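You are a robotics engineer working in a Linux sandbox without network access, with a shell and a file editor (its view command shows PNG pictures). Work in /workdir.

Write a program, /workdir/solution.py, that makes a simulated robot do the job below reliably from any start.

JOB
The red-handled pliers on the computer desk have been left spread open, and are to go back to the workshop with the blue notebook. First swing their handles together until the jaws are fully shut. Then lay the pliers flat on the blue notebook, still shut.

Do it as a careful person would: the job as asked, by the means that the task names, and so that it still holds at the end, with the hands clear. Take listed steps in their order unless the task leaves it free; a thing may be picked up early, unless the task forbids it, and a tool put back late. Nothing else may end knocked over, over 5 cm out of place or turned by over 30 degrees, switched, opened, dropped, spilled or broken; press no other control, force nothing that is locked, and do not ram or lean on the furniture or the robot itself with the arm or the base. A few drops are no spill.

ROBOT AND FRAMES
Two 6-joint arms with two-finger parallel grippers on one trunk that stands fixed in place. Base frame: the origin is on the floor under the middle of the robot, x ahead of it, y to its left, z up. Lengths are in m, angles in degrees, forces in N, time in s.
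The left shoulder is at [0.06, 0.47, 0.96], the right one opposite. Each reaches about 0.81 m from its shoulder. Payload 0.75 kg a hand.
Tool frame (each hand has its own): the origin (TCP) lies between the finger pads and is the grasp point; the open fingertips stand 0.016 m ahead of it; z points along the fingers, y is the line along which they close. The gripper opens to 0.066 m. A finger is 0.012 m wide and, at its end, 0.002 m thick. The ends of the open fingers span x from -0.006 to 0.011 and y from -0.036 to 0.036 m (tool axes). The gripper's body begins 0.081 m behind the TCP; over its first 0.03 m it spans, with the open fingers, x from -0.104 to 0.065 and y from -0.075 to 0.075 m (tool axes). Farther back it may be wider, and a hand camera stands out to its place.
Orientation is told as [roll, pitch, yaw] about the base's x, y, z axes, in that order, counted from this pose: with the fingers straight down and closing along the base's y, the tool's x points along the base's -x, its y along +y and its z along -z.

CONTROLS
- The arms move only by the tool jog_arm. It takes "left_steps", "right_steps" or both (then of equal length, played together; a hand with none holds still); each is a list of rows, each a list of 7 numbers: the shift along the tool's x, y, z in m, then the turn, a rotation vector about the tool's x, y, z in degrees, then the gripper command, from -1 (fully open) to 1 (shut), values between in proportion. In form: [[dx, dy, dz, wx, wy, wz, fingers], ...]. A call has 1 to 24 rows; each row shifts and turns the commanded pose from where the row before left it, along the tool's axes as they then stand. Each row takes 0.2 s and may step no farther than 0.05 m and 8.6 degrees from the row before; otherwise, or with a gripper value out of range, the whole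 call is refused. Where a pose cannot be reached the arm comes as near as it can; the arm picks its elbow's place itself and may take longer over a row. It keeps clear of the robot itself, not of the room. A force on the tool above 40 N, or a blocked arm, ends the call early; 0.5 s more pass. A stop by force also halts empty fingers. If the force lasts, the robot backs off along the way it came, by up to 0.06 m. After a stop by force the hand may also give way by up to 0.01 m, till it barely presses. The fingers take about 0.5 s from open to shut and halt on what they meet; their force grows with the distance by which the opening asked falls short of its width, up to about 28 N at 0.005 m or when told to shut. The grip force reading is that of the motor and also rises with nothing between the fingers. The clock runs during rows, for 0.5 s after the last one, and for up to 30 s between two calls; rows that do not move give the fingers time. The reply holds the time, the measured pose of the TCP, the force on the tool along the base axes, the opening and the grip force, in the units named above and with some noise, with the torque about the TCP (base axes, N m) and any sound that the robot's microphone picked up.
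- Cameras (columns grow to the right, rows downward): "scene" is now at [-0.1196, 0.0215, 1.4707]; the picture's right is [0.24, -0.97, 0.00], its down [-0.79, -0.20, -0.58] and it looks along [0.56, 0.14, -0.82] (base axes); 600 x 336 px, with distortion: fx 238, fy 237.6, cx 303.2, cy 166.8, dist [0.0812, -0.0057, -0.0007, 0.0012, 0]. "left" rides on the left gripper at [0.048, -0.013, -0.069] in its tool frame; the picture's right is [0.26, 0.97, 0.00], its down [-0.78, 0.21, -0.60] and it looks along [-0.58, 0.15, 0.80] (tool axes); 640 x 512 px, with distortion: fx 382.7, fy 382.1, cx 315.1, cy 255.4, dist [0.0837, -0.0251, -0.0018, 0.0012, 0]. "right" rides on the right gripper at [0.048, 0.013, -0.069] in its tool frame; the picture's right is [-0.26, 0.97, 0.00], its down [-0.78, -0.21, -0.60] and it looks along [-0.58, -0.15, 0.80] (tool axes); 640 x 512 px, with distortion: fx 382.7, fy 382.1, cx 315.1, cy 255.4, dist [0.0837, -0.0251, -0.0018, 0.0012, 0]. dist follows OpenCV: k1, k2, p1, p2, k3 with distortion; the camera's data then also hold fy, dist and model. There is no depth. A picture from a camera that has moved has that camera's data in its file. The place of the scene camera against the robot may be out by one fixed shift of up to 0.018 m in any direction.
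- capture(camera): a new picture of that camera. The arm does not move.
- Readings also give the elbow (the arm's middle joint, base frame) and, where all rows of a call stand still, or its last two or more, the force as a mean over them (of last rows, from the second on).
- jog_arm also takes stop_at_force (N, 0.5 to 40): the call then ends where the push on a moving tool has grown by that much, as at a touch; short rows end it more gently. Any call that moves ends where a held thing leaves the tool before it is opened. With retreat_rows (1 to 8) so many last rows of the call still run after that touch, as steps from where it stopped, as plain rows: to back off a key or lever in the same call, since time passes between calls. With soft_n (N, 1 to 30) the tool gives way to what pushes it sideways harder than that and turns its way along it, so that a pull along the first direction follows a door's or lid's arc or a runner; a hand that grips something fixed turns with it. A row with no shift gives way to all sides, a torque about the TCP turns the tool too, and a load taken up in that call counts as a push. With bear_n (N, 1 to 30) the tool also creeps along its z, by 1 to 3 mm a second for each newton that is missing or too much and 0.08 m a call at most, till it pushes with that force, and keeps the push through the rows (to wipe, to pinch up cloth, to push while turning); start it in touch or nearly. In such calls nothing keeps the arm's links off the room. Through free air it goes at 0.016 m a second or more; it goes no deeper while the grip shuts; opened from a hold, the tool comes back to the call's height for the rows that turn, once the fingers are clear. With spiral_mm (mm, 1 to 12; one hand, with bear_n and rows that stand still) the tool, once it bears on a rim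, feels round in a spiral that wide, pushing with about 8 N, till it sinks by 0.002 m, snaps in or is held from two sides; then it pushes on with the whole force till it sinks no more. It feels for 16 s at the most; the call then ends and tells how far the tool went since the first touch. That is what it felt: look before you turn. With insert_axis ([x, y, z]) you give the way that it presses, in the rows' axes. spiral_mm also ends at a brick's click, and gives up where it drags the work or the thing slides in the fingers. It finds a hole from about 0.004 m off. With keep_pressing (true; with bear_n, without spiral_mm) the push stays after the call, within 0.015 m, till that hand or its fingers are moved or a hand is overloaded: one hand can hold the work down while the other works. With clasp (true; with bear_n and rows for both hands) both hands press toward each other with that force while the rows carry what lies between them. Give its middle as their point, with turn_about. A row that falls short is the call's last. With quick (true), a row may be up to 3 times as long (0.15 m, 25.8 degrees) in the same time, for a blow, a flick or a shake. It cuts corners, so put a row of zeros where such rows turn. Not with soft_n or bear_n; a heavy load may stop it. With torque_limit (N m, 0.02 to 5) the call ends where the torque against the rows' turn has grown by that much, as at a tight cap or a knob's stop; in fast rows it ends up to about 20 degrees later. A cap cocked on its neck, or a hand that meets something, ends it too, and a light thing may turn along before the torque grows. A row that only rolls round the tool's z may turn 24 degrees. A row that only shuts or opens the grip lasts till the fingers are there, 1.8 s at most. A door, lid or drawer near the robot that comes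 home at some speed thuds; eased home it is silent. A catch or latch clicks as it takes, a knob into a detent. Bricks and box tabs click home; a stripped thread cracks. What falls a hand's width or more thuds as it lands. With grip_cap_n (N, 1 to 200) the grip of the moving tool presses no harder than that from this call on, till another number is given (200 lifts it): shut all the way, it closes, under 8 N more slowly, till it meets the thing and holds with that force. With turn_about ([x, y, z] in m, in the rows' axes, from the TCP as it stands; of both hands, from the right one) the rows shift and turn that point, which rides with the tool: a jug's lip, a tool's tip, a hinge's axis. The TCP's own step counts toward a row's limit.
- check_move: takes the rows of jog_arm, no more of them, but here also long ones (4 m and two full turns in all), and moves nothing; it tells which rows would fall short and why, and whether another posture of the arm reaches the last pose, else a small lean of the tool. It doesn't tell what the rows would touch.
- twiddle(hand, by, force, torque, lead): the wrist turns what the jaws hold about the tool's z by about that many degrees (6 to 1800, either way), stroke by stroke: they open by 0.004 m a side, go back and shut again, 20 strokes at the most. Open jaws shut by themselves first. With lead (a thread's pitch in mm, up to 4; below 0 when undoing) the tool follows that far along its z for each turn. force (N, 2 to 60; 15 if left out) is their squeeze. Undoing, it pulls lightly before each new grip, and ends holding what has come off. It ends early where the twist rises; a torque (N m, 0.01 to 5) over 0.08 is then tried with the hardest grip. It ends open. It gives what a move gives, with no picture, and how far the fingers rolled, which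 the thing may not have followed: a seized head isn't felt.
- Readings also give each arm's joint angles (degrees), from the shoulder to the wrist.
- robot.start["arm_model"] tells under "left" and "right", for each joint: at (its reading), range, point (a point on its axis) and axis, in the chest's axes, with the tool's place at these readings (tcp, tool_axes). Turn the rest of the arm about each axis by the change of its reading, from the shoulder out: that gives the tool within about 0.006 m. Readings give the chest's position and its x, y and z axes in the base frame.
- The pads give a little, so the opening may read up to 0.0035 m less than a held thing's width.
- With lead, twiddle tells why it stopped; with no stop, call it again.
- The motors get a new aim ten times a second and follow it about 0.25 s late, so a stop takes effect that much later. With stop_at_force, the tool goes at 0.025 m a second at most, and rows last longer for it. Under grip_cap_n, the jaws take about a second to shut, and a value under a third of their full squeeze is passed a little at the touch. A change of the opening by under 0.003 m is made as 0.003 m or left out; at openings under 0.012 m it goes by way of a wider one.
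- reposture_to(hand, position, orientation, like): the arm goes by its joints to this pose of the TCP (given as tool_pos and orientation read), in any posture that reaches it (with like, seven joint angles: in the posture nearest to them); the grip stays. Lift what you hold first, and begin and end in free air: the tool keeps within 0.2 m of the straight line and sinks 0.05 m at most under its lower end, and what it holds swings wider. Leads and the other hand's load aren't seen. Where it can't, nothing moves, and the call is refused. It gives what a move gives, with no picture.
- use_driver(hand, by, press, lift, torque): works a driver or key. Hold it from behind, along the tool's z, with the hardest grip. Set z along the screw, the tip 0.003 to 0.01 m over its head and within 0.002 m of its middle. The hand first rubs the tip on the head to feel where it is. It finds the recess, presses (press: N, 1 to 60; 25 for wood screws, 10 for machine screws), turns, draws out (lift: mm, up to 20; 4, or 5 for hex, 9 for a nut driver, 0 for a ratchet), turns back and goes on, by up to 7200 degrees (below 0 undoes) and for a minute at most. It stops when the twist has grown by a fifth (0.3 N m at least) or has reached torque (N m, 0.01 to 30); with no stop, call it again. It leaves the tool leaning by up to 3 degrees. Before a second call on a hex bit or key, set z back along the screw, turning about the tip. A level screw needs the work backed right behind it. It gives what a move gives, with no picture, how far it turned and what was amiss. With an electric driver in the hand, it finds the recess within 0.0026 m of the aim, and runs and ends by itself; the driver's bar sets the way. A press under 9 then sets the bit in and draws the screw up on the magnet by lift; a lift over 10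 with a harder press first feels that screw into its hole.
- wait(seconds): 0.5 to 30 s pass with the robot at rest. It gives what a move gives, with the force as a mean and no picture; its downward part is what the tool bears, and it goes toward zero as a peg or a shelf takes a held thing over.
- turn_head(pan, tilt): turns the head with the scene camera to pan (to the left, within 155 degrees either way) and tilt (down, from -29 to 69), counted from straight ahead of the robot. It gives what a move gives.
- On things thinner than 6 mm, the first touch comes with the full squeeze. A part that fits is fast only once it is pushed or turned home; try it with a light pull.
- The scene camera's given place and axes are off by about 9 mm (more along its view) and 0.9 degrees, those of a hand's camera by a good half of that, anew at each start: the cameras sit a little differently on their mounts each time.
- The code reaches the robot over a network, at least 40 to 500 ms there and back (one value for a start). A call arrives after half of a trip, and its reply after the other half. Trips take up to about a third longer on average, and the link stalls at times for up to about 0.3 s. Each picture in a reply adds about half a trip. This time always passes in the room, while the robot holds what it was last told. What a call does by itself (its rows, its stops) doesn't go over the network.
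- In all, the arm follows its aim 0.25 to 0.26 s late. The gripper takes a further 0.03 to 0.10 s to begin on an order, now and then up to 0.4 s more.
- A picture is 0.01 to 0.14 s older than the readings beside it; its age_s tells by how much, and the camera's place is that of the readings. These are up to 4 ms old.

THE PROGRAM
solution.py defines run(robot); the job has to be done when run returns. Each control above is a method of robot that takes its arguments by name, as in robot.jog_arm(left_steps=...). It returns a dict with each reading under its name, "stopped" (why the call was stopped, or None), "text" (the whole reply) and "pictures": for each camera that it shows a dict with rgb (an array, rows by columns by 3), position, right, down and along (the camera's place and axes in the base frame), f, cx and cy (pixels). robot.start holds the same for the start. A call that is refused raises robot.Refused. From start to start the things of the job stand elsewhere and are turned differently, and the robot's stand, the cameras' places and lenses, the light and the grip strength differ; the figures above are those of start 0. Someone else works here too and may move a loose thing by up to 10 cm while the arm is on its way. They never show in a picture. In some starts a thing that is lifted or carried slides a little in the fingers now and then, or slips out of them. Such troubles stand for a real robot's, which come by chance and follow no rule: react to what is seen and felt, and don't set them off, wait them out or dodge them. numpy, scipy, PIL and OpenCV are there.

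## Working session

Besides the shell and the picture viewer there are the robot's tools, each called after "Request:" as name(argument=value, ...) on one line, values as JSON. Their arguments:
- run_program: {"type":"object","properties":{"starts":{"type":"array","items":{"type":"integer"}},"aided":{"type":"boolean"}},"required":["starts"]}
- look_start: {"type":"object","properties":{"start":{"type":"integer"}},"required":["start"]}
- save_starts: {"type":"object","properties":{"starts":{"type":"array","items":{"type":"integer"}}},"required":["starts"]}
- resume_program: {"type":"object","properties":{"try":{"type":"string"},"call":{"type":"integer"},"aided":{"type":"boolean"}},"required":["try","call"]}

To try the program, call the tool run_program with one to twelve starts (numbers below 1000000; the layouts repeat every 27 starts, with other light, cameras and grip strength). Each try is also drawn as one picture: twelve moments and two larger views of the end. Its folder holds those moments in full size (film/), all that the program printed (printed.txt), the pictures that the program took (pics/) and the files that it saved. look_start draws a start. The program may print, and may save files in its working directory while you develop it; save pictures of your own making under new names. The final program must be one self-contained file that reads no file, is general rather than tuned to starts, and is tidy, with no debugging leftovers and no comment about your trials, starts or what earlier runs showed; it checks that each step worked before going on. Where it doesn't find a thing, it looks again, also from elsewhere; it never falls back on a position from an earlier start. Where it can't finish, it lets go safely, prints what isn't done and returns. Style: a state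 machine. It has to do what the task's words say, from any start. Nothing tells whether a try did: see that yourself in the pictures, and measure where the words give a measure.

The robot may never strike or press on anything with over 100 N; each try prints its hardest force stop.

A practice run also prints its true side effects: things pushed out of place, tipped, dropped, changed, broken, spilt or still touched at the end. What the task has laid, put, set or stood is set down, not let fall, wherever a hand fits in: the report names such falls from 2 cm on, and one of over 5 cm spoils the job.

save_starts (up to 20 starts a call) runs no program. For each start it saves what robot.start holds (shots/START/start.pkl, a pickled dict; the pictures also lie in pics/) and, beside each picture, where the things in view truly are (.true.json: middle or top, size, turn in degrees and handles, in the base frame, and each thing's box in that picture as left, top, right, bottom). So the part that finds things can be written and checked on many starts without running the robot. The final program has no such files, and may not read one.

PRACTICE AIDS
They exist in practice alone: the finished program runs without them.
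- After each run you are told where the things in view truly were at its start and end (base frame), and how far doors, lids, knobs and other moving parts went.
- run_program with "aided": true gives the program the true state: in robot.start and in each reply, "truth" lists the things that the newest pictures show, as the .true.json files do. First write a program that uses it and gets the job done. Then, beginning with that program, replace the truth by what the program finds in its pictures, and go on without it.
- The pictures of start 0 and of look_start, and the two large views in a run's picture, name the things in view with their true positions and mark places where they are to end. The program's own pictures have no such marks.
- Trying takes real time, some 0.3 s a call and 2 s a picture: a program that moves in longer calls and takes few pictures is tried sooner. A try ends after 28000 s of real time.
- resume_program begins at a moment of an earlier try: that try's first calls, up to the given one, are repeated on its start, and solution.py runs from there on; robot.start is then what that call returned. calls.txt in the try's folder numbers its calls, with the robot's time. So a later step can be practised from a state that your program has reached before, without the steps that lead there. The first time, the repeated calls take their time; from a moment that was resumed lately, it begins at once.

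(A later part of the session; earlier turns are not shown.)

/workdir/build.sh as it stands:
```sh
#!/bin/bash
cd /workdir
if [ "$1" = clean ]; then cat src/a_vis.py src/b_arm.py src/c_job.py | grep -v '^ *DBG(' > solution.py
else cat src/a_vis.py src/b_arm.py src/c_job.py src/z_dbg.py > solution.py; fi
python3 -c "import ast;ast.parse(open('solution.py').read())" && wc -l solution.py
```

```bash
cd /workdir && ./build.sh && cat > work/sum.py <<'EOF'
import sys,glob,re
for d in sorted(sum([glob.glob(f'/workdir/runs/{a}_*') for a in sys.argv[1:]],[])):
    try: L=open(d+'/log.txt').read().split('\n')
    except: continue
    st=' '.join(l.split()[0][6:10] for l in L if l.startswith('State'))
    print('==',d.split('/')[-1],st)
    for l in L:
        if re.match(r'mount|STOP|  (squeeze|margin|down|plan)',l) or 'NONE' in l: print('  ',l.strip()[:150])
EOF
```

```text
883 solution.py
```

Request:
run_program(starts=[1,2,3,4,6,7,8,9,10,11], aided=true)

```text
start 1: the program ran to its end; ended at 211 s after 136 calls; force stops 0; side effects: none; picture: runs/010_start1/film.png
truly, at the start (base frame, m): pliers' moving handle middle [0.408, -0.116, 0.762], turned to 23.9 degrees (shut 0.0, open 25.0); pliers middle [0.334, -0.113, 0.764], turned 90.0 degrees; notebook middle [0.568, -0.188, 0.756], turned 93.0 degrees; loose cable tie middle [0.388, -0.025, 0.754]; loose data lead middle [0.408, 0.184, 0.778]; keyboard enter key middle [0.324, 0.211, 0.774], slid to -0.0 (shut 0.0, open 0.003); loose cable tie middle [0.377, -0.077, 0.754]; video plug middle [0.453, 0.187, 0.758], turned -30.0 degrees; computer keyboard middle [0.313, 0.263, 0.765], turned -92.0 degrees; mouse mat middle [0.309, -0.13, 0.751], turned 0.0 degrees; computer mouse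 middle [0.25, -0.21, 0.77], turned 0.0 degrees; monitor power button middle [0.651, -0.02, 0.809], slid to -0.0 (shut 0.0, open 0.003); computer monitor middle [0.659, 0.215, 0.932], turned -90.0 degrees; keyboard F3 key middle [0.395, 0.402, 0.777], slid to -0.0 (shut 0.0, open 0.003); keyboard F2 key middle [0.395, 0.422, 0.777], slid to -0.0 (shut 0.0, open 0.003); steel coupon middle [0.377, -0.768, 0.805], turned -92.0 degrees
truly, at the end (base frame, m): pliers' moving handle middle [0.594, -0.159, 0.772], turned to -0.0 degrees (shut 0.0, open 25.0); pliers middle [0.573, -0.212, 0.772], turned 178.0 degrees; notebook middle [0.568, -0.188, 0.756], turned 93.0 degrees; loose cable tie middle [0.378, -0.078, 0.754]; loose cable tie middle [0.388, -0.025, 0.754]; mouse mat middle [0.309, -0.13, 0.751], turned 0.0 degrees; monitor power button middle [0.651, -0.02, 0.809], slid to -0.0 (shut 0.0, open 0.003); computer monitor plug middle [0.775, -0.15, 0.87], turned -90.0 degrees; computer mouse middle [0.25, -0.21, 0.77], turned 0.0 degrees; computer power button middle [0.354, 0.547, 1.085], slid to -0.0 (shut 0.0, open 0.003); keyboard enter key middle [0.324, 0.211, 0.774], slid to -0.0 (shut 0.0, open 0.003); computer monitor cord middle [0.732, -0.053, 0.778]; computer keyboard middle [0.313, 0.263, 0.765], turned -92.0 degrees; loose data lead middle [0.408, 0.184, 0.778]; keyboard F3 key middle [0.395, 0.402, 0.777], slid to -0.0 (shut 0.0, open 0.003); keyboard F2 key middle [0.395, 0.422, 0.777], slid to -0.0 (shut 0.0, open 0.003)
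truly, parts that move: pliers' moving handle turns from 0 (shut) to 25 (open) degrees: 23.9 at the start, -0 to 23.9 on the way, -0 at the end; keyboard enter key slides from 0 (shut) to 3 (open) mm: -0 at the start, -0 to -0 on the way, -0 at the end; monitor power button slides from 0 (shut) to 3 (open) mm: -0 at the start, -0 to -0 on the way, -0 at the end; keyboard F3 key slides from 0 (shut) to 3 (open) mm: -0 at the start, -0 to -0 on the way, -0 at the end; keyboard F2 key slides from 0 (shut) to 3 (open) mm: -0 at the start, -0 to -0 on the way, -0 at the end; keyboard F1 key slides from 0 (shut) to 3 (open) mm: -0 at the start, -0 to -0 on the way, -0 at the end; keyboard escape key slides from 0 (shut) to 3 (open) mm: -0 at the start, -0 to -0 on the way, -0 at the end; computer power button slides from 0 (shut) to 3 (open) mm: -0 at the start, -0 to -0 on the way, -0 at the end

start 2: the program ran to its end; ended at 78 s after 45 calls; force stops 0; side effects: none; picture: runs/010_start2/film.png
truly, at the start (base frame, m): pliers' moving handle middle [0.41, -0.116, 0.762], turned to 24.9 degrees (shut 0.0, open 25.0); pliers middle [0.335, -0.114, 0.764], turned 90.0 degrees; notebook middle [0.582, -0.203, 0.756], turned -92.0 degrees; loose cable tie middle [0.388, -0.025, 0.754]; loose cable tie middle [0.378, -0.078, 0.754]; loose data lead middle [0.408, 0.184, 0.778]; mouse mat middle [0.309, -0.13, 0.751], turned 0.0 degrees; computer mouse middle [0.25, -0.21, 0.77], turned 0.0 degrees; keyboard enter key middle [0.324, 0.211, 0.774], slid to -0.0 (shut 0.0, open 0.003); video plug middle [0.453, 0.187, 0.758], turned -30.0 degrees; computer keyboard middle [0.313, 0.263, 0.765], turned -92.0 degrees; monitor power button middle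 [0.651, -0.02, 0.809], slid to -0.0 (shut 0.0, open 0.003); computer monitor middle [0.659, 0.215, 0.932], turned -90.0 degrees; keyboard F3 key middle [0.395, 0.402, 0.777], slid to -0.0 (shut 0.0, open 0.003); computer monitor cord middle [0.732, -0.053, 0.778]
truly, at the end (base frame, m): pliers' moving handle middle [0.612, -0.18, 0.772], turned to -0.0 degrees (shut 0.0, open 25.0); pliers middle [0.589, -0.233, 0.772], turned 176.0 degrees; notebook middle [0.582, -0.203, 0.756], turned -92.0 degrees; loose cable tie middle [0.378, -0.078, 0.754]; monitor power button middle [0.651, -0.02, 0.809], slid to -0.0 (shut 0.0, open 0.003); computer monitor plug middle [0.775, -0.15, 0.87], turned -90.0 degrees; mouse mat middle [0.309, -0.13, 0.751], turned 0.0 degrees; loose cable tie middle [0.388, -0.025, 0.754]; computer mouse middle [0.25, -0.21, 0.77], turned 0.0 degrees; computer monitor cord middle [0.732, -0.053, 0.778]; keyboard enter key middle [0.324, 0.211, 0.774], slid to -0.0 (shut 0.0, open 0.003); computer keyboard middle [0.313, 0.263, 0.765], turned -92.0 degrees; loose data lead middle [0.408, 0.184, 0.778]; keyboard F3 key middle [0.395, 0.402, 0.777], slid to -0.0 (shut 0.0, open 0.003); keyboard F2 key middle [0.395, 0.422, 0.777], slid to -0.0 (shut 0.0, open 0.003); video plug middle [0.453, 0.187, 0.758], turned -30.0 degrees
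truly, parts that move: pliers' moving handle turns from 0 (shut) to 25 (open) degrees: 24.9 at the start, -0 to 24.9 on the way, -0 at the end; keyboard enter key slides from 0 (shut) to 3 (open) mm: -0 at the start, -0 to -0 on the way, -0 at the end; monitor power button slides from 0 (shut) to 3 (open) mm: -0 at the start, -0 to -0 on the way, -0 at the end; keyboard F3 key slides from 0 (shut) to 3 (open) mm: -0 at the start, -0 to -0 on the way, -0 at the end; keyboard F2 key slides from 0 (shut) to 3 (open) mm: -0 at the start, -0 to -0 on the way, -0 at the end; keyboard F1 key slides from 0 (shut) to 3 (open) mm: -0 at the start, -0 to -0 on the way, -0 at the end; keyboard escape key slides from 0 (shut) to 3 (open) mm: -0 at the start, -0 to -0 on the way, -0 at the end

start 3: the program ran to its end; ended at 173 s after 91 calls; force stops 0; side effects: none; picture: runs/010_start3/film.png
truly, at the start (base frame, m): pliers' moving handle middle [0.408, -0.117, 0.762], turned to 24.0 degrees (shut 0.0, open 25.0); pliers middle [0.334, -0.113, 0.764], turned 90.0 degrees; notebook middle [0.568, -0.168, 0.756], turned -84.0 degrees; loose cable tie middle [0.388, -0.025, 0.754]; loose cable tie middle [0.377, -0.077, 0.754]; mouse mat middle [0.309, -0.13, 0.751], turned 0.0 degrees; keyboard enter key middle [0.324, 0.211, 0.774], slid to -0.0 (shut 0.0, open 0.003); loose data lead middle [0.408, 0.184, 0.778]; computer mouse middle [0.25, -0.21, 0.77], turned 0.0 degrees; video plug middle [0.453, 0.187, 0.758], turned -30.0 degrees; computer keyboard middle [0.313, 0.263, 0.765], turned -92.0 degrees; computer monitor plug middle [0.775, -0.15, 0.87], turned -90.0 degrees; monitor power button middle [0.651, -0.02, 0.809], slid to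 -0.0 (shut 0.0, open 0.003)
truly, at the end (base frame, m): pliers' moving handle middle [0.574, -0.137, 0.772], turned to -0.0 degrees (shut 0.0, open 25.0); pliers middle [0.569, -0.194, 0.772], turned -165.0 degrees; notebook middle [0.568, -0.168, 0.756], turned -84.0 degrees; loose cable tie middle [0.377, -0.078, 0.754]; mouse mat middle [0.309, -0.13, 0.751], turned 0.0 degrees; loose cable tie middle [0.388, -0.025, 0.754]; monitor power button middle [0.651, -0.02, 0.809], slid to -0.0 (shut 0.0, open 0.003); computer mouse middle [0.25, -0.21, 0.77], turned 0.0 degrees; computer monitor plug middle [0.775, -0.15, 0.87], turned -90.0 degrees; computer power button middle [0.354, 0.547, 1.085], slid to -0.0 (shut 0.0, open 0.003); keyboard enter key middle [0.324, 0.211, 0.774], slid to -0.0 (shut 0.0, open 0.003); computer monitor cord middle [0.732, -0.053, 0.778]; computer keyboard middle [0.313, 0.263, 0.765], turned -92.0 degrees; loose data lead middle [0.408, 0.184, 0.778]; keyboard F3 key middle [0.395, 0.402, 0.777], slid to -0.0 (shut 0.0, open 0.003); keyboard F2 key middle [0.395, 0.422, 0.777], slid to -0.0 (shut 0.0, open 0.003)
truly, parts that move: pliers' moving handle turns from 0 (shut) to 25 (open) degrees: 24 at the start, -0 to 24 on the way, -0 at the end; keyboard enter key slides from 0 (shut) to 3 (open) mm: -0 at the start, -0 to -0 on the way, -0 at the end; monitor power button slides from 0 (shut) to 3 (open) mm: -0 at the start, -0 to -0 on the way, -0 at the end; computer power button slides from 0 (shut) to 3 (open) mm: -0 at the start, -0 to -0 on the way, -0 at the end; keyboard F3 key slides from 0 (shut) to 3 (open) mm: -0 at the start, -0 to -0 on the way, -0 at the end; keyboard F2 key slides from 0 (shut) to 3 (open)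 mm: -0 at the start, -0 to -0 on the way, -0 at the end; keyboard F1 key slides from 0 (shut) to 3 (open) mm: -0 at the start, -0 to -0 on the way, -0 at the end

start 4: the program ran to its end; ended at 89 s after 58 calls; force stops 0; side effects: none; picture: runs/010_start4/film.png
truly, at the start (base frame, m): pliers' moving handle middle [0.41, -0.116, 0.762], turned to 24.9 degrees (shut 0.0, open 25.0); pliers middle [0.335, -0.114, 0.764], turned 90.0 degrees; notebook middle [0.583, -0.186, 0.756], turned 87.0 degrees; loose cable tie middle [0.388, -0.025, 0.754]; loose data lead middle [0.408, 0.184, 0.778]; keyboard enter key middle [0.324, 0.211, 0.774], slid to -0.0 (shut 0.0, open 0.003); loose cable tie middle [0.378, -0.078, 0.754]; video plug middle [0.453, 0.187, 0.758], turned -30.0 degrees; computer keyboard middle [0.313, 0.263, 0.765], turned -92.0 degrees; mouse mat middle [0.309, -0.13, 0.751], turned 0.0 degrees; computer mouse middle [0.25, -0.21, 0.77], turned 0.0 degrees; monitor power button middle [0.651, -0.02, 0.809], slid to -0.0 (shut 0.0, open 0.003); computer monitor middle [0.659, 0.215, 0.932], turned -90.0 degrees; keyboard F3 key middle [0.395, 0.402, 0.777], slid to -0.0 (shut 0.0, open 0.003); keyboard F2 key middle [0.395, 0.422, 0.777], slid to -0.0 (shut 0.0, open 0.003); keyboard F1 key middle [0.396, 0.443, 0.777], slid to -0.0 (shut 0.0, open 0.003)
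truly, at the end (base frame, m): pliers' moving handle middle [0.607, -0.154, 0.772], turned to -0.0 degrees (shut 0.0, open 25.0); pliers middle [0.588, -0.208, 0.772], turned -180.0 degrees; notebook middle [0.583, -0.186, 0.756], turned 87.0 degrees; loose cable tie middle [0.377, -0.078, 0.754]; monitor power button middle [0.651, -0.02, 0.809], slid to -0.0 (shut 0.0, open 0.003); loose cable tie middle [0.388, -0.025, 0.754]; mouse mat middle [0.309, -0.13, 0.751], turned 0.0 degrees; computer monitor plug middle [0.775, -0.15, 0.87], turned -90.0 degrees; computer monitor cord middle [0.732, -0.053, 0.778]; computer mouse middle [0.25, -0.21, 0.77], turned 0.0 degrees; keyboard enter key middle [0.324, 0.211, 0.774], slid to -0.0 (shut 0.0, open 0.003); computer keyboard middle [0.313, 0.263, 0.765], turned -92.0 degrees; loose data lead middle [0.408, 0.184, 0.778]; keyboard F3 key middle [0.395, 0.402, 0.777], slid to -0.0 (shut 0.0, open 0.003); keyboard F2 key middle [0.395, 0.422, 0.777], slid to -0.0 (shut 0.0, open 0.003); video plug middle [0.453, 0.187, 0.758], turned -30.0 degrees
truly, parts that move: pliers' moving handle turns from 0 (shut) to 25 (open) degrees: 24.9 at the start, -0 to 24.9 on the way, -0 at the end; keyboard enter key slides from 0 (shut) to 3 (open) mm: -0 at the start, -0 to -0 on the way, -0 at the end; monitor power button slides from 0 (shut) to 3 (open) mm: -0 at the start, -0 to -0 on the way, -0 at the end; keyboard F3 key slides from 0 (shut) to 3 (open) mm: -0 at the start, -0 to -0 on the way, -0 at the end; keyboard F2 key slides from 0 (shut) to 3 (open) mm: -0 at the start, -0 to -0 on the way, -0 at the end; keyboard F1 key slides from 0 (shut) to 3 (open) mm: -0 at the start, -0 to -0 on the way, -0 at the end; keyboard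 escape key slides from 0 (shut) to 3 (open) mm: -0 at the start, -0 to -0 on the way, -0 at the end

start 6: the program ran to its end; ended at 97 s after 50 calls; force stops 0; side effects: none; picture: runs/010_start6/film.png
truly, at the start (base frame, m): pliers' moving handle middle [0.41, -0.166, 0.762], turned to 24.9 degrees (shut 0.0, open 25.0); pliers middle [0.335, -0.164, 0.764], turned 90.0 degrees; notebook middle [0.553, -0.175, 0.756], turned 0.0 degrees; loose cable tie middle [0.388, -0.075, 0.754]; keyboard enter key middle [0.324, 0.161, 0.774], slid to -0.0 (shut 0.0, open 0.003); loose data lead middle [0.408, 0.134, 0.778]; mouse mat middle [0.309, -0.18, 0.751], turned 0.0 degrees; computer keyboard middle [0.313, 0.213, 0.765], turned -92.0 degrees; video plug middle [0.453, 0.137, 0.758], turned -30.0 degrees; computer mouse middle [0.25, -0.26, 0.77], turned 0.0 degrees; monitor power button middle [0.651, -0.07, 0.809], slid to -0.0 (shut 0.0, open 0.003); keyboard F3 key middle [0.395, 0.352, 0.777], slid to -0.0 (shut 0.0, open 0.003); keyboard F2 key middle [0.395, 0.372, 0.777], slid to -0.0 (shut 0.0, open 0.003); computer monitor middle [0.659, 0.165, 0.932], turned -90.0 degrees; computer monitor plug middle [0.775, -0.2, 0.87], turned -90.0 degrees; steel coupon middle [0.421, -0.819, 0.805], turned -87.0 degrees
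truly, at the end (base frame, m): pliers' moving handle middle [0.534, -0.146, 0.772], turned to -0.0 degrees (shut 0.0, open 25.0); pliers middle [0.586, -0.17, 0.772], turned -94.0 degrees; notebook middle [0.553, -0.175, 0.756], turned 0.0 degrees; computer monitor plug middle [0.775, -0.2, 0.87], turned -90.0 degrees; monitor power button middle [0.651, -0.07, 0.809], slid to -0.0 (shut 0.0, open 0.003); computer power button middle [0.354, 0.497, 1.085], slid to -0.0 (shut 0.0, open 0.003); computer monitor cord middle [0.732, -0.103, 0.778]; loose cable tie middle [0.388, -0.075, 0.754]; mouse mat middle [0.309, -0.18, 0.751], turned 0.0 degrees; keyboard enter key middle [0.324, 0.161, 0.774], slid to -0.0 (shut 0.0, open 0.003); computer keyboard middle [0.313, 0.213, 0.765], turned -92.0 degrees; keyboard F3 key middle [0.395, 0.352, 0.777], slid to -0.0 (shut 0.0, open 0.003); computer mouse middle [0.25, -0.26, 0.77], turned 0.0 degrees; loose data lead middle [0.408, 0.134, 0.778]; keyboard F2 key middle [0.395, 0.372, 0.777], slid to -0.0 (shut 0.0, open 0.003); keyboard F1 key middle [0.396, 0.393, 0.777], slid to -0.0 (shut 0.0, open 0.003)
truly, parts that move: pliers' moving handle turns from 0 (shut) to 25 (open) degrees: 24.9 at the start, -0 to 24.9 on the way, -0 at the end; keyboard enter key slides from 0 (shut) to 3 (open) mm: -0 at the start, -0 to -0 on the way, -0 at the end; monitor power button slides from 0 (shut) to 3 (open) mm: -0 at the start, -0 to -0 on the way, -0 at the end; keyboard F3 key slides from 0 (shut) to 3 (open) mm: -0 at the start, -0 to -0 on the way, -0 at the end; keyboard F2 key slides from 0 (shut) to 3 (open) mm: -0 at the start, -0 to -0 on the way, -0 at the end; computer power button slides from 0 (shut) to 3 (open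) mm: -0 at the start, -0 to -0 on the way, -0 at the end; keyboard F1 key slides from 0 (shut) to 3 (open) mm: -0 at the start, -0 to -0 on the way, -0 at the end; keyboard escape key slides from 0 (shut) to 3 (open) mm: -0 at the start, -0 to -0 on the way, -0 at the end

start 7: the program ran to its end; ended at 93 s after 51 calls; force stops 0; side effects: none; picture: runs/010_start7/film.png
truly, at the start (base frame, m): pliers' moving handle middle [0.41, -0.116, 0.762], turned to 24.9 degrees (shut 0.0, open 25.0); pliers middle [0.335, -0.114, 0.764], turned 90.0 degrees; notebook middle [0.553, -0.125, 0.756], turned 0.0 degrees; loose cable tie middle [0.388, -0.025, 0.754]; loose data lead middle [0.408, 0.184, 0.778]; loose cable tie middle [0.378, -0.078, 0.754]; keyboard enter key middle [0.324, 0.211, 0.774], slid to -0.0 (shut 0.0, open 0.003); video plug middle [0.453, 0.187, 0.758], turned -30.0 degrees; mouse mat middle [0.309, -0.13, 0.751], turned 0.0 degrees; computer keyboard middle [0.313, 0.263, 0.765], turned -92.0 degrees; computer mouse middle [0.25, -0.21, 0.77], turned 0.0 degrees; monitor power button middle [0.651, -0.02, 0.809], slid to -0.0 (shut 0.0, open 0.003); computer monitor middle [0.659, 0.215, 0.932], turned -90.0 degrees; steel coupon middle [0.463, -0.769, 0.805], turned -85.0 degrees; keyboard F3 key middle [0.395, 0.402, 0.777], slid to -0.0 (shut 0.0, open 0.003); keyboard F2 key middle [0.395, 0.422, 0.777], slid to -0.0 (shut 0.0, open 0.003)
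truly, at the end (base frame, m): pliers' moving handle middle [0.529, -0.094, 0.772], turned to -0.0 degrees (shut 0.0, open 25.0); pliers middle [0.583, -0.113, 0.772], turned -90.0 degrees; notebook middle [0.553, -0.125, 0.756], turned 0.0 degrees; computer monitor plug middle [0.775, -0.15, 0.87], turned -90.0 degrees; monitor power button middle [0.651, -0.02, 0.809], slid to -0.0 (shut 0.0, open 0.003); computer monitor cord middle [0.732, -0.053, 0.778]; loose cable tie middle [0.378, -0.078, 0.754]; loose cable tie middle [0.387, -0.025, 0.754]; computer power button middle [0.354, 0.547, 1.085], slid to -0.0 (shut 0.0, open 0.003); mouse mat middle [0.309, -0.13, 0.751], turned 0.0 degrees; keyboard enter key middle [0.324, 0.211, 0.774], slid to -0.0 (shut 0.0, open 0.003); computer keyboard middle [0.313, 0.263, 0.765], turned -92.0 degrees; loose data lead middle [0.408, 0.184, 0.778]; computer mouse middle [0.25, -0.21, 0.77], turned 0.0 degrees; keyboard F3 key middle [0.395, 0.402, 0.777], slid to -0.0 (shut 0.0, open 0.003); keyboard F2 key middle [0.395, 0.422, 0.777], slid to -0.0 (shut 0.0, open 0.003)
truly, parts that move: pliers' moving handle turns from 0 (shut) to 25 (open) degrees: 24.9 at the start, -0 to 24.9 on the way, -0 at the end; keyboard enter key slides from 0 (shut) to 3 (open) mm: -0 at the start, -0 to -0 on the way, -0 at the end; monitor power button slides from 0 (shut) to 3 (open) mm: -0 at the start, -0 to -0 on the way, -0 at the end; keyboard F3 key slides from 0 (shut) to 3 (open) mm: -0 at the start, -0 to -0 on the way, -0 at the end; keyboard F2 key slides from 0 (shut) to 3 (open) mm: -0 at the start, -0 to -0 on the way, -0 at the end; keyboard F1 key slides from 0 (shut) to 3 (open) mm: -0 at the start, -0 to -0 on the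 way, -0 at the end; keyboard escape key slides from 0 (shut) to 3 (open) mm: -0 at the start, -0 to -0 on the way, -0 at the end; computer power button slides from 0 (shut) to 3 (open) mm: -0 at the start, -0 to -0 on the way, -0 at the end

start 8: the program ran to its end; ended at 93 s after 48 calls; force stops 0; side effects: none; picture: runs/010_start8/film.png
truly, at the start (base frame, m): pliers' moving handle middle [0.46, -0.116, 0.762], turned to 24.9 degrees (shut 0.0, open 25.0); pliers middle [0.385, -0.114, 0.764], turned 90.0 degrees; notebook middle [0.603, -0.125, 0.756], turned 0.0 degrees; computer mouse middle [0.3, -0.21, 0.77], turned 0.0 degrees; mouse mat middle [0.359, -0.13, 0.751], turned 0.0 degrees; loose cable tie middle [0.438, -0.025, 0.754]; keyboard enter key middle [0.374, 0.211, 0.774], slid to -0.0 (shut 0.0, open 0.003); loose data lead middle [0.458, 0.184, 0.778]; loose cable tie middle [0.428, -0.078, 0.754]; computer keyboard middle [0.363, 0.263, 0.765], turned -92.0 degrees; video plug middle [0.503, 0.187, 0.758], turned -30.0 degrees; monitor power button middle [0.701, -0.02, 0.809], slid to -0.0 (shut 0.0, open 0.003); keyboard F3 key middle [0.445, 0.402, 0.777], slid to -0.0 (shut 0.0, open 0.003); computer monitor middle [0.709, 0.215, 0.932], turned -90.0 degrees; keyboard F2 key middle [0.445, 0.422, 0.777], slid to -0.0 (shut 0.0, open 0.003)
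truly, at the end (base frame, m): pliers' moving handle middle [0.574, -0.104, 0.772], turned to -0.0 degrees (shut 0.0, open 25.0); pliers middle [0.623, -0.134, 0.772], turned -101.0 degrees; notebook middle [0.603, -0.125, 0.756], turned 0.0 degrees; computer monitor plug middle [0.825, -0.15, 0.87], turned -90.0 degrees; monitor power button middle [0.701, -0.02, 0.809], slid to -0.0 (shut 0.0, open 0.003); loose cable tie middle [0.428, -0.078, 0.754]; loose cable tie middle [0.438, -0.025, 0.754]; mouse mat middle [0.359, -0.13, 0.751], turned 0.0 degrees; computer monitor cord middle [0.782, -0.053, 0.778]; computer mouse middle [0.3, -0.21, 0.77], turned 0.0 degrees; computer power button middle [0.404, 0.547, 1.085], slid to -0.0 (shut 0.0, open 0.003); keyboard enter key middle [0.374, 0.211, 0.774], slid to -0.0 (shut 0.0, open 0.003); computer keyboard middle [0.363, 0.263, 0.765], turned -92.0 degrees; loose data lead middle [0.458, 0.184, 0.778]; keyboard F3 key middle [0.445, 0.402, 0.777], slid to -0.0 (shut 0.0, open 0.003); keyboard F2 key middle [0.445, 0.422, 0.777], slid to -0.0 (shut 0.0, open 0.003)
truly, parts that move: pliers' moving handle turns from 0 (shut) to 25 (open) degrees: 24.9 at the start, -0 to 24.9 on the way, -0 at the end; keyboard enter key slides from 0 (shut) to 3 (open) mm: -0 at the start, -0 to -0 on the way, -0 at the end; monitor power button slides from 0 (shut) to 3 (open) mm: -0 at the start, -0 to -0 on the way, -0 at the end; keyboard F3 key slides from 0 (shut) to 3 (open) mm: -0 at the start, -0 to -0 on the way, -0 at the end; keyboard F2 key slides from 0 (shut) to 3 (open) mm: -0 at the start, -0 to -0 on the way, -0 at the end; computer power button slides from 0 (shut) to 3 (open) mm: -0 at the start, -0 to -0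 on the way, -0 at the end; keyboard F1 key slides from 0 (shut) to 3 (open) mm: -0 at the start, -0 to -0 on the way, -0 at the end; keyboard escape key slides from 0 (shut) to 3 (open) mm: -0 at the start, -0 to -0 on the way, -0 at the end

start 9: the program ran to its end; ended at 287 s after 172 calls; force stops 2, the hardest at 40 N; side effects: none; picture: runs/010_start9/film.png
truly, at the start (base frame, m): pliers' moving handle middle [0.41, -0.166, 0.762], turned to 24.9 degrees (shut 0.0, open 25.0); pliers middle [0.335, -0.164, 0.764], turned 90.0 degrees; notebook middle [0.553, -0.175, 0.756], turned 0.0 degrees; loose cable tie middle [0.388, -0.075, 0.754]; loose cable tie middle [0.378, -0.128, 0.754]; keyboard enter key middle [0.324, 0.161, 0.774], slid to -0.0 (shut 0.0, open 0.003); loose data lead middle [0.408, 0.134, 0.778]; computer mouse middle [0.25, -0.26, 0.77], turned 0.0 degrees; mouse mat middle [0.309, -0.18, 0.751], turned 0.0 degrees; computer keyboard middle [0.313, 0.213, 0.765], turned -92.0 degrees; video plug middle [0.453, 0.137, 0.758], turned -30.0 degrees; monitor power button middle [0.651, -0.07, 0.809], slid to -0.0 (shut 0.0, open 0.003); computer monitor plug middle [0.775, -0.2, 0.87], turned -90.0 degrees; keyboard F3 key middle [0.395, 0.352, 0.777], slid to -0.0 (shut 0.0, open 0.003); computer monitor middle [0.659, 0.165, 0.932], turned -90.0 degrees; keyboard F2 key middle [0.395, 0.372, 0.777], slid to -0.0 (shut 0.0, open 0.003)
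truly, at the end (base frame, m): pliers' moving handle middle [0.544, -0.161, 0.772], turned to 0.0 degrees (shut 0.0, open 25.0); pliers middle [0.599, -0.18, 0.772], turned -90.0 degrees; notebook middle [0.553, -0.175, 0.756], turned 0.0 degrees; computer monitor plug middle [0.775, -0.2, 0.87], turned -90.0 degrees; monitor power button middle [0.651, -0.07, 0.809], slid to -0.0 (shut 0.0, open 0.003); computer power button middle [0.354, 0.497, 1.085], slid to -0.0 (shut 0.0, open 0.003); computer monitor cord middle [0.732, -0.103, 0.778]; loose cable tie middle [0.393, -0.114, 0.754]; loose cable tie middle [0.402, -0.061, 0.754]; mouse mat middle [0.325, -0.166, 0.751], turned 1.0 degrees; keyboard enter key middle [0.324, 0.161, 0.774], slid to -0.0 (shut 0.0, open 0.003); computer keyboard middle [0.313, 0.213, 0.765], turned -92.0 degrees; keyboard F3 key middle [0.395, 0.352, 0.777], slid to -0.0 (shut 0.0, open 0.003); keyboard F2 key middle [0.395, 0.372, 0.777], slid to -0.0 (shut 0.0, open 0.003); computer mouse middle [0.267, -0.247, 0.77], turned 1.0 degrees; loose data lead middle [0.408, 0.134, 0.778]
truly, parts that move: pliers' moving handle turns from 0 (shut) to 25 (open) degrees: 24.9 at the start, 0 to 24.9 on the way, 0 at the end; keyboard enter key slides from 0 (shut) to 3 (open) mm: -0 at the start, -0 to -0 on the way, -0 at the end; monitor power button slides from 0 (shut) to 3 (open) mm: -0 at the start, -0 to -0 on the way, -0 at the end; keyboard F3 key slides from 0 (shut) to 3 (open) mm: -0 at the start, -0 to -0 on the way, -0 at the end; keyboard F2 key slides from 0 (shut) to 3 (open) mm: -0 at the start, -0 to -0 on the way, -0 at the end; computer power button slides from 0 (shut) to 3 (open) mm: -0 at the start, -0 to -0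 on the way, -0 at the end; keyboard F1 key slides from 0 (shut) to 3 (open) mm: -0 at the start, -0 to -0 on the way, -0 at the end; keyboard escape key slides from 0 (shut) to 3 (open) mm: -0 at the start, -0 to -0 on the way, -0 at the end

start 10: the program ran to its end; ended at 154 s after 93 calls; force stops 0; side effects: none; picture: runs/010_start10/film.png
truly, at the start (base frame, m): pliers' moving handle middle [0.41, -0.116, 0.762], turned to 24.9 degrees (shut 0.0, open 25.0); pliers middle [0.335, -0.114, 0.764], turned 90.0 degrees; notebook middle [0.553, -0.125, 0.756], turned 0.0 degrees; loose cable tie middle [0.388, -0.025, 0.754]; loose data lead middle [0.408, 0.184, 0.778]; loose cable tie middle [0.378, -0.078, 0.754]; keyboard enter key middle [0.324, 0.211, 0.774], slid to -0.0 (shut 0.0, open 0.003); video plug middle [0.453, 0.187, 0.758], turned -30.0 degrees; mouse mat middle [0.309, -0.13, 0.751], turned 0.0 degrees; computer keyboard middle [0.313, 0.263, 0.765], turned -92.0 degrees; computer mouse middle [0.25, -0.21, 0.77], turned 0.0 degrees; monitor power button middle [0.651, -0.02, 0.809], slid to -0.0 (shut 0.0, open 0.003); computer monitor middle [0.659, 0.215, 0.932], turned -90.0 degrees; keyboard F3 key middle [0.395, 0.402, 0.777], slid to -0.0 (shut 0.0, open 0.003); keyboard F2 key middle [0.395, 0.422, 0.777], slid to -0.0 (shut 0.0, open 0.003); computer monitor cord middle [0.732, -0.053, 0.778]
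truly, at the end (base frame, m): pliers' moving handle middle [0.531, -0.111, 0.772], turned to 0.0 degrees (shut 0.0, open 25.0); pliers middle [0.586, -0.128, 0.772], turned -87.0 degrees; notebook middle [0.553, -0.125, 0.756], turned 0.0 degrees; computer monitor plug middle [0.775, -0.15, 0.87], turned -90.0 degrees; monitor power button middle [0.651, -0.02, 0.809], slid to -0.0 (shut 0.0, open 0.003); loose cable tie middle [0.378, -0.078, 0.754]; computer monitor cord middle [0.732, -0.053, 0.778]; loose cable tie middle [0.388, -0.025, 0.754]; mouse mat middle [0.309, -0.13, 0.751], turned 0.0 degrees; keyboard enter key middle [0.324, 0.211, 0.774], slid to -0.0 (shut 0.0, open 0.003); computer keyboard middle [0.313, 0.263, 0.765], turned -92.0 degrees; loose data lead middle [0.408, 0.184, 0.778]; computer mouse middle [0.25, -0.21, 0.77], turned 0.0 degrees; keyboard F3 key middle [0.395, 0.402, 0.777], slid to -0.0 (shut 0.0, open 0.003); keyboard F2 key middle [0.395, 0.422, 0.777], slid to -0.0 (shut 0.0, open 0.003); video plug middle [0.453, 0.187, 0.758], turned -30.0 degrees
truly, parts that move: pliers' moving handle turns from 0 (shut) to 25 (open) degrees: 24.9 at the start, -0 to 24.9 on the way, 0 at the end; keyboard enter key slides from 0 (shut) to 3 (open) mm: -0 at the start, -0 to -0 on the way, -0 at the end; monitor power button slides from 0 (shut) to 3 (open) mm: -0 at the start, -0 to -0 on the way, -0 at the end; keyboard F3 key slides from 0 (shut) to 3 (open) mm: -0 at the start, -0 to -0 on the way, -0 at the end; keyboard F2 key slides from 0 (shut) to 3 (open) mm: -0 at the start, -0 to -0 on the way, -0 at the end; keyboard F1 key slides from 0 (shut) to 3 (open) mm: -0 at the start, -0 to -0 on the way, -0 at the end; keyboard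 escape key slides from 0 (shut) to 3 (open) mm: -0 at the start, -0 to -0 on the way, -0 at the end

start 11: the program ran to its end; ended at 94 s after 48 calls; force stops 0; side effects: none; picture: runs/010_start11/film.png
truly, at the start (base frame, m): pliers' moving handle middle [0.46, -0.116, 0.762], turned to 24.9 degrees (shut 0.0, open 25.0); pliers middle [0.385, -0.114, 0.764], turned 90.0 degrees; notebook middle [0.603, -0.125, 0.756], turned 0.0 degrees; loose cable tie middle [0.438, -0.025, 0.754]; loose cable tie middle [0.428, -0.078, 0.754]; mouse mat middle [0.359, -0.13, 0.751], turned 0.0 degrees; keyboard enter key middle [0.374, 0.211, 0.774], slid to -0.0 (shut 0.0, open 0.003); loose data lead middle [0.458, 0.184, 0.778]; computer mouse middle [0.3, -0.21, 0.77], turned 0.0 degrees; video plug middle [0.503, 0.187, 0.758], turned -30.0 degrees; computer keyboard middle [0.363, 0.263, 0.765], turned -92.0 degrees; monitor power button middle [0.701, -0.02, 0.809], slid to -0.0 (shut 0.0, open 0.003); keyboard F3 key middle [0.445, 0.402, 0.777], slid to -0.0 (shut 0.0, open 0.003); desk upper drawer middle [0.402, -0.055, 0.542], slid to 0.0 (shut 0.0, open 0.362); computer monitor middle [0.709, 0.215, 0.932], turned -90.0 degrees; keyboard F2 key middle [0.445, 0.422, 0.777], slid to -0.0 (shut 0.0, open 0.003)
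truly, at the end (base frame, m): pliers' moving handle middle [0.569, -0.108, 0.772], turned to -0.0 degrees (shut 0.0, open 25.0); pliers middle [0.619, -0.137, 0.772], turned -101.0 degrees; notebook middle [0.605, -0.125, 0.756], turned 1.0 degrees; computer monitor plug middle [0.825, -0.15, 0.87], turned -90.0 degrees; monitor power button middle [0.701, -0.02, 0.809], slid to -0.0 (shut 0.0, open 0.003); loose cable tie middle [0.421, -0.072, 0.754]; loose cable tie middle [0.438, -0.025, 0.754]; mouse mat middle [0.359, -0.13, 0.751], turned 0.0 degrees; computer monitor cord middle [0.782, -0.053, 0.778]; keyboard enter key middle [0.374, 0.211, 0.774], slid to -0.0 (shut 0.0, open 0.003); computer mouse middle [0.3, -0.21, 0.77], turned 0.0 degrees; computer keyboard middle [0.363, 0.263, 0.765], turned -92.0 degrees; loose data lead middle [0.458, 0.184, 0.778]; keyboard F3 key middle [0.445, 0.402, 0.777], slid to -0.0 (shut 0.0, open 0.003); keyboard F2 key middle [0.445, 0.422, 0.777], slid to -0.0 (shut 0.0, open 0.003); video plug middle [0.503, 0.187, 0.758], turned -30.0 degrees
truly, parts that move: pliers' moving handle turns from 0 (shut) to 25 (open) degrees: 24.9 at the start, -0 to 24.9 on the way, -0 at the end; keyboard enter key slides from 0 (shut) to 3 (open) mm: -0 at the start, -0 to -0 on the way, -0 at the end; monitor power button slides from 0 (shut) to 3 (open) mm: -0 at the start, -0 to -0 on the way, -0 at the end; keyboard F3 key slides from 0 (shut) to 3 (open) mm: -0 at the start, -0 to -0 on the way, -0 at the end; desk upper drawer slides from 0 (shut) to 362 (open) mm: 0 at the start, 0 to 0 on the way, 0 at the end; keyboard F2 key slides from 0 (shut) to 3 (open) mm: -0 at the start, -0 to -0 on the way, -0 at the end; keyboard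 F1 key slides from 0 (shut) to 3 (open) mm: -0 at the start, -0 to -0 on the way, -0 at the end; keyboard escape key slides from 0 (shut) to 3 (open) mm: -0 at the start, -0 to -0 on the way, -0 at the end
```

```bash
cd /workdir && python3 work/sum.py 010 | grep -v "plan\|down" | cut -c1-170
```

```text
== 010_start1 PREP SEAR SURV SHUT SURV SHUT SURV GRAS LIFT CARR BACK SURV GRAS LIFT BACK SURV GRAS BACK SURV SURV GRAS LIFT BACK SURV GRAS LIFT CARR LAY_ SURV
   mount [-0.0006 -0.0049  0.001 ] 0.97
   squeeze -0.0178 0.0324 0.0 | T [0.364, -0.088, 0.762] [0.0, -0.01, 1.0] 17.4 90.0
   squeeze -0.0207 0.0376 1.7 | T [0.367, -0.093, 0.762] [0.0, 0.0, 1.0] -0.0 95.0
   hold 0.0216 29.7 0.01 NONE | T [0.535, -0.186, 0.787] [0.01, -0.06, 1.0] -0.0 179.0
   hold 0.0216 30.2 0.01 NONE | T [0.539, -0.185, 0.788] [0.0, -0.01, 1.0] -0.0 178.0
   track NONE | T [0.54, -0.139, 0.772] [0.0, 0.0, 1.0] 0.0 175.0
   hold 0.0216 30.9 0.01 NONE | T [0.541, -0.138, 0.789] [0.0, -0.01, 1.0] -0.0 176.0
   margin 0.0085
== 010_start10 PREP SEAR SURV SHUT SURV SHUT SURV GRAS LIFT BACK SURV GRAS LIFT BACK SURV GRAS LIFT CARR LAY_ SURV
   mount [ 0.0006 -0.0025  0.0084] 0.99
   squeeze -0.0175 0.0327 0.0 | T [0.365, -0.087, 0.762] [0.0, -0.01, 1.0] 13.3 93.0
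   squeeze -0.0228 0.0405 1.1 | T [0.368, -0.092, 0.762] [0.0, -0.01, 1.0] -0.0 96.0
   STOPPED stopped in row 7 (right hand): the held thing left the tool; the commanded pose is now the measured one
   STOPPED stopped in row 7 (right hand): the held thing left the tool; the commanded pose is now the measured one
   margin 0.0181
== 010_start11 PREP SEAR SURV SHUT BACK SURV GRAS LIFT CARR LAY_ SURV
   mount [-0.0018 -0.0043  0.0038] 0.99
   STOPPED stopped in row 15 (right hand): the held thing left the tool; the commanded pose is now the measured one
   margin 0.0135
== 010_start2 PREP SEAR SURV SHUT BACK SURV GRAS LIFT CARR LAY_ SURV
   mount [-0.0045  0.0069  0.0056] 0.96
   STOPPED stopped in row 17 (right hand): the held thing left the tool; the commanded pose is now the measured one
   margin 0.0075
== 010_start3 PREP SEAR SURV SHUT SURV SHUT SURV GRAS LIFT BACK SURV GRAS LIFT CARR BACK SURV GRAS LIFT CARR LAY_ SURV
   mount [ 0.0028 -0.0025  0.0065] 1.0
   squeeze -0.0178 0.0335 0.1 | T [0.364, -0.089, 0.762] [0.0, 0.0, 1.0] 15.7 91.0
   squeeze -0.0216 0.0376 0.8 | T [0.366, -0.093, 0.762] [0.0, -0.01, 1.0] -0.0 97.0
   STOPPED stopped in row 6 (right hand): the held thing left the tool; the commanded pose is now the measured one
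   STOPPED stopped in row 6 (right hand): the held thing left the tool; the commanded pose is now the measured one
   margin 0.004
== 010_start4 PREP SEAR SURV SHUT SURV SHUT SURV GRAS LIFT CARR LAY_ SURV
   mount [ 0.0012 -0.0024  0.0027] 0.99
   squeeze -0.0174 0.0338 0.1 | T [0.363, -0.089, 0.762] [0.0, -0.01, 1.0] 11.2 95.0
   squeeze -0.0237 0.0406 1.9 | T [0.364, -0.094, 0.762] [0.0, -0.01, 1.0] -0.0 99.0
   margin 0.0085
== 010_start6 PREP SEAR SURV SHUT SURV GRAS LIFT CARR LAY_ SURV
   mount [0.0039 0.0014 0.0088] 0.99
   squeeze -0.0176 0.034 0.0 | T [0.362, -0.135, 0.763] [0.01, -0.01, 1.0] -0.0 101.0
   margin 0.0039
== 010_start7 PREP SEAR SURV SHUT SURV GRAS LIFT CARR LAY_ SURV
   mount [ 0.0021 -0.002   0.0061] 0.96
   squeeze -0.0176 0.0385 22.8 | T [0.36, -0.078, 0.764] [0.02, -0.02, 1.0] -0.0 102.0
   margin 0.0027
== 010_start8 PREP SEAR SURV SHUT BACK SURV GRAS LIFT CARR LAY_ SURV
   mount [-0.0032 -0.0029 -0.0004] 0.99
   STOPPED stopped in row 16 (right hand): the held thing left the tool; the commanded pose is now the measured one
   margin 0.0072
== 010_start9 PREP SEAR SURV SHUT SURV SHUT BACK SURV GRAS LIFT CARR BACK SURV SURV GRAS BACK SURV GRAS BACK SURV GRAS BACK SURV GRAS BACK SURV GRAS LIFT BACK SURV GRAS B
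   mount [0.0031 0.0015 0.013 ] 0.97
   squeeze -0.0175 0.0322 1.2 | T [0.364, -0.137, 0.763] [0.01, -0.02, 1.0] 17.2 91.0
   STOPPED stopped in row 17 (right hand): the held thing left the tool; the commanded pose is now the measured one
   STOPPED stopped in row 11 (right hand): the held thing left the tool; the commanded pose is now the measured one
   STOPPED stopped in row 3 (right hand): the force on the tool passed its limit at 40 N (the readings are from after the stop); the commanded pose is no
   STOPPED stopped in row 7 (right hand): the held thing left the tool; the commanded pose is now the measured one
   STOPPED stopped in row 3 (right hand): the force on the tool passed its limit at 40 N (the readings are from after the stop); the commanded pose is no
   margin -0.0025
```

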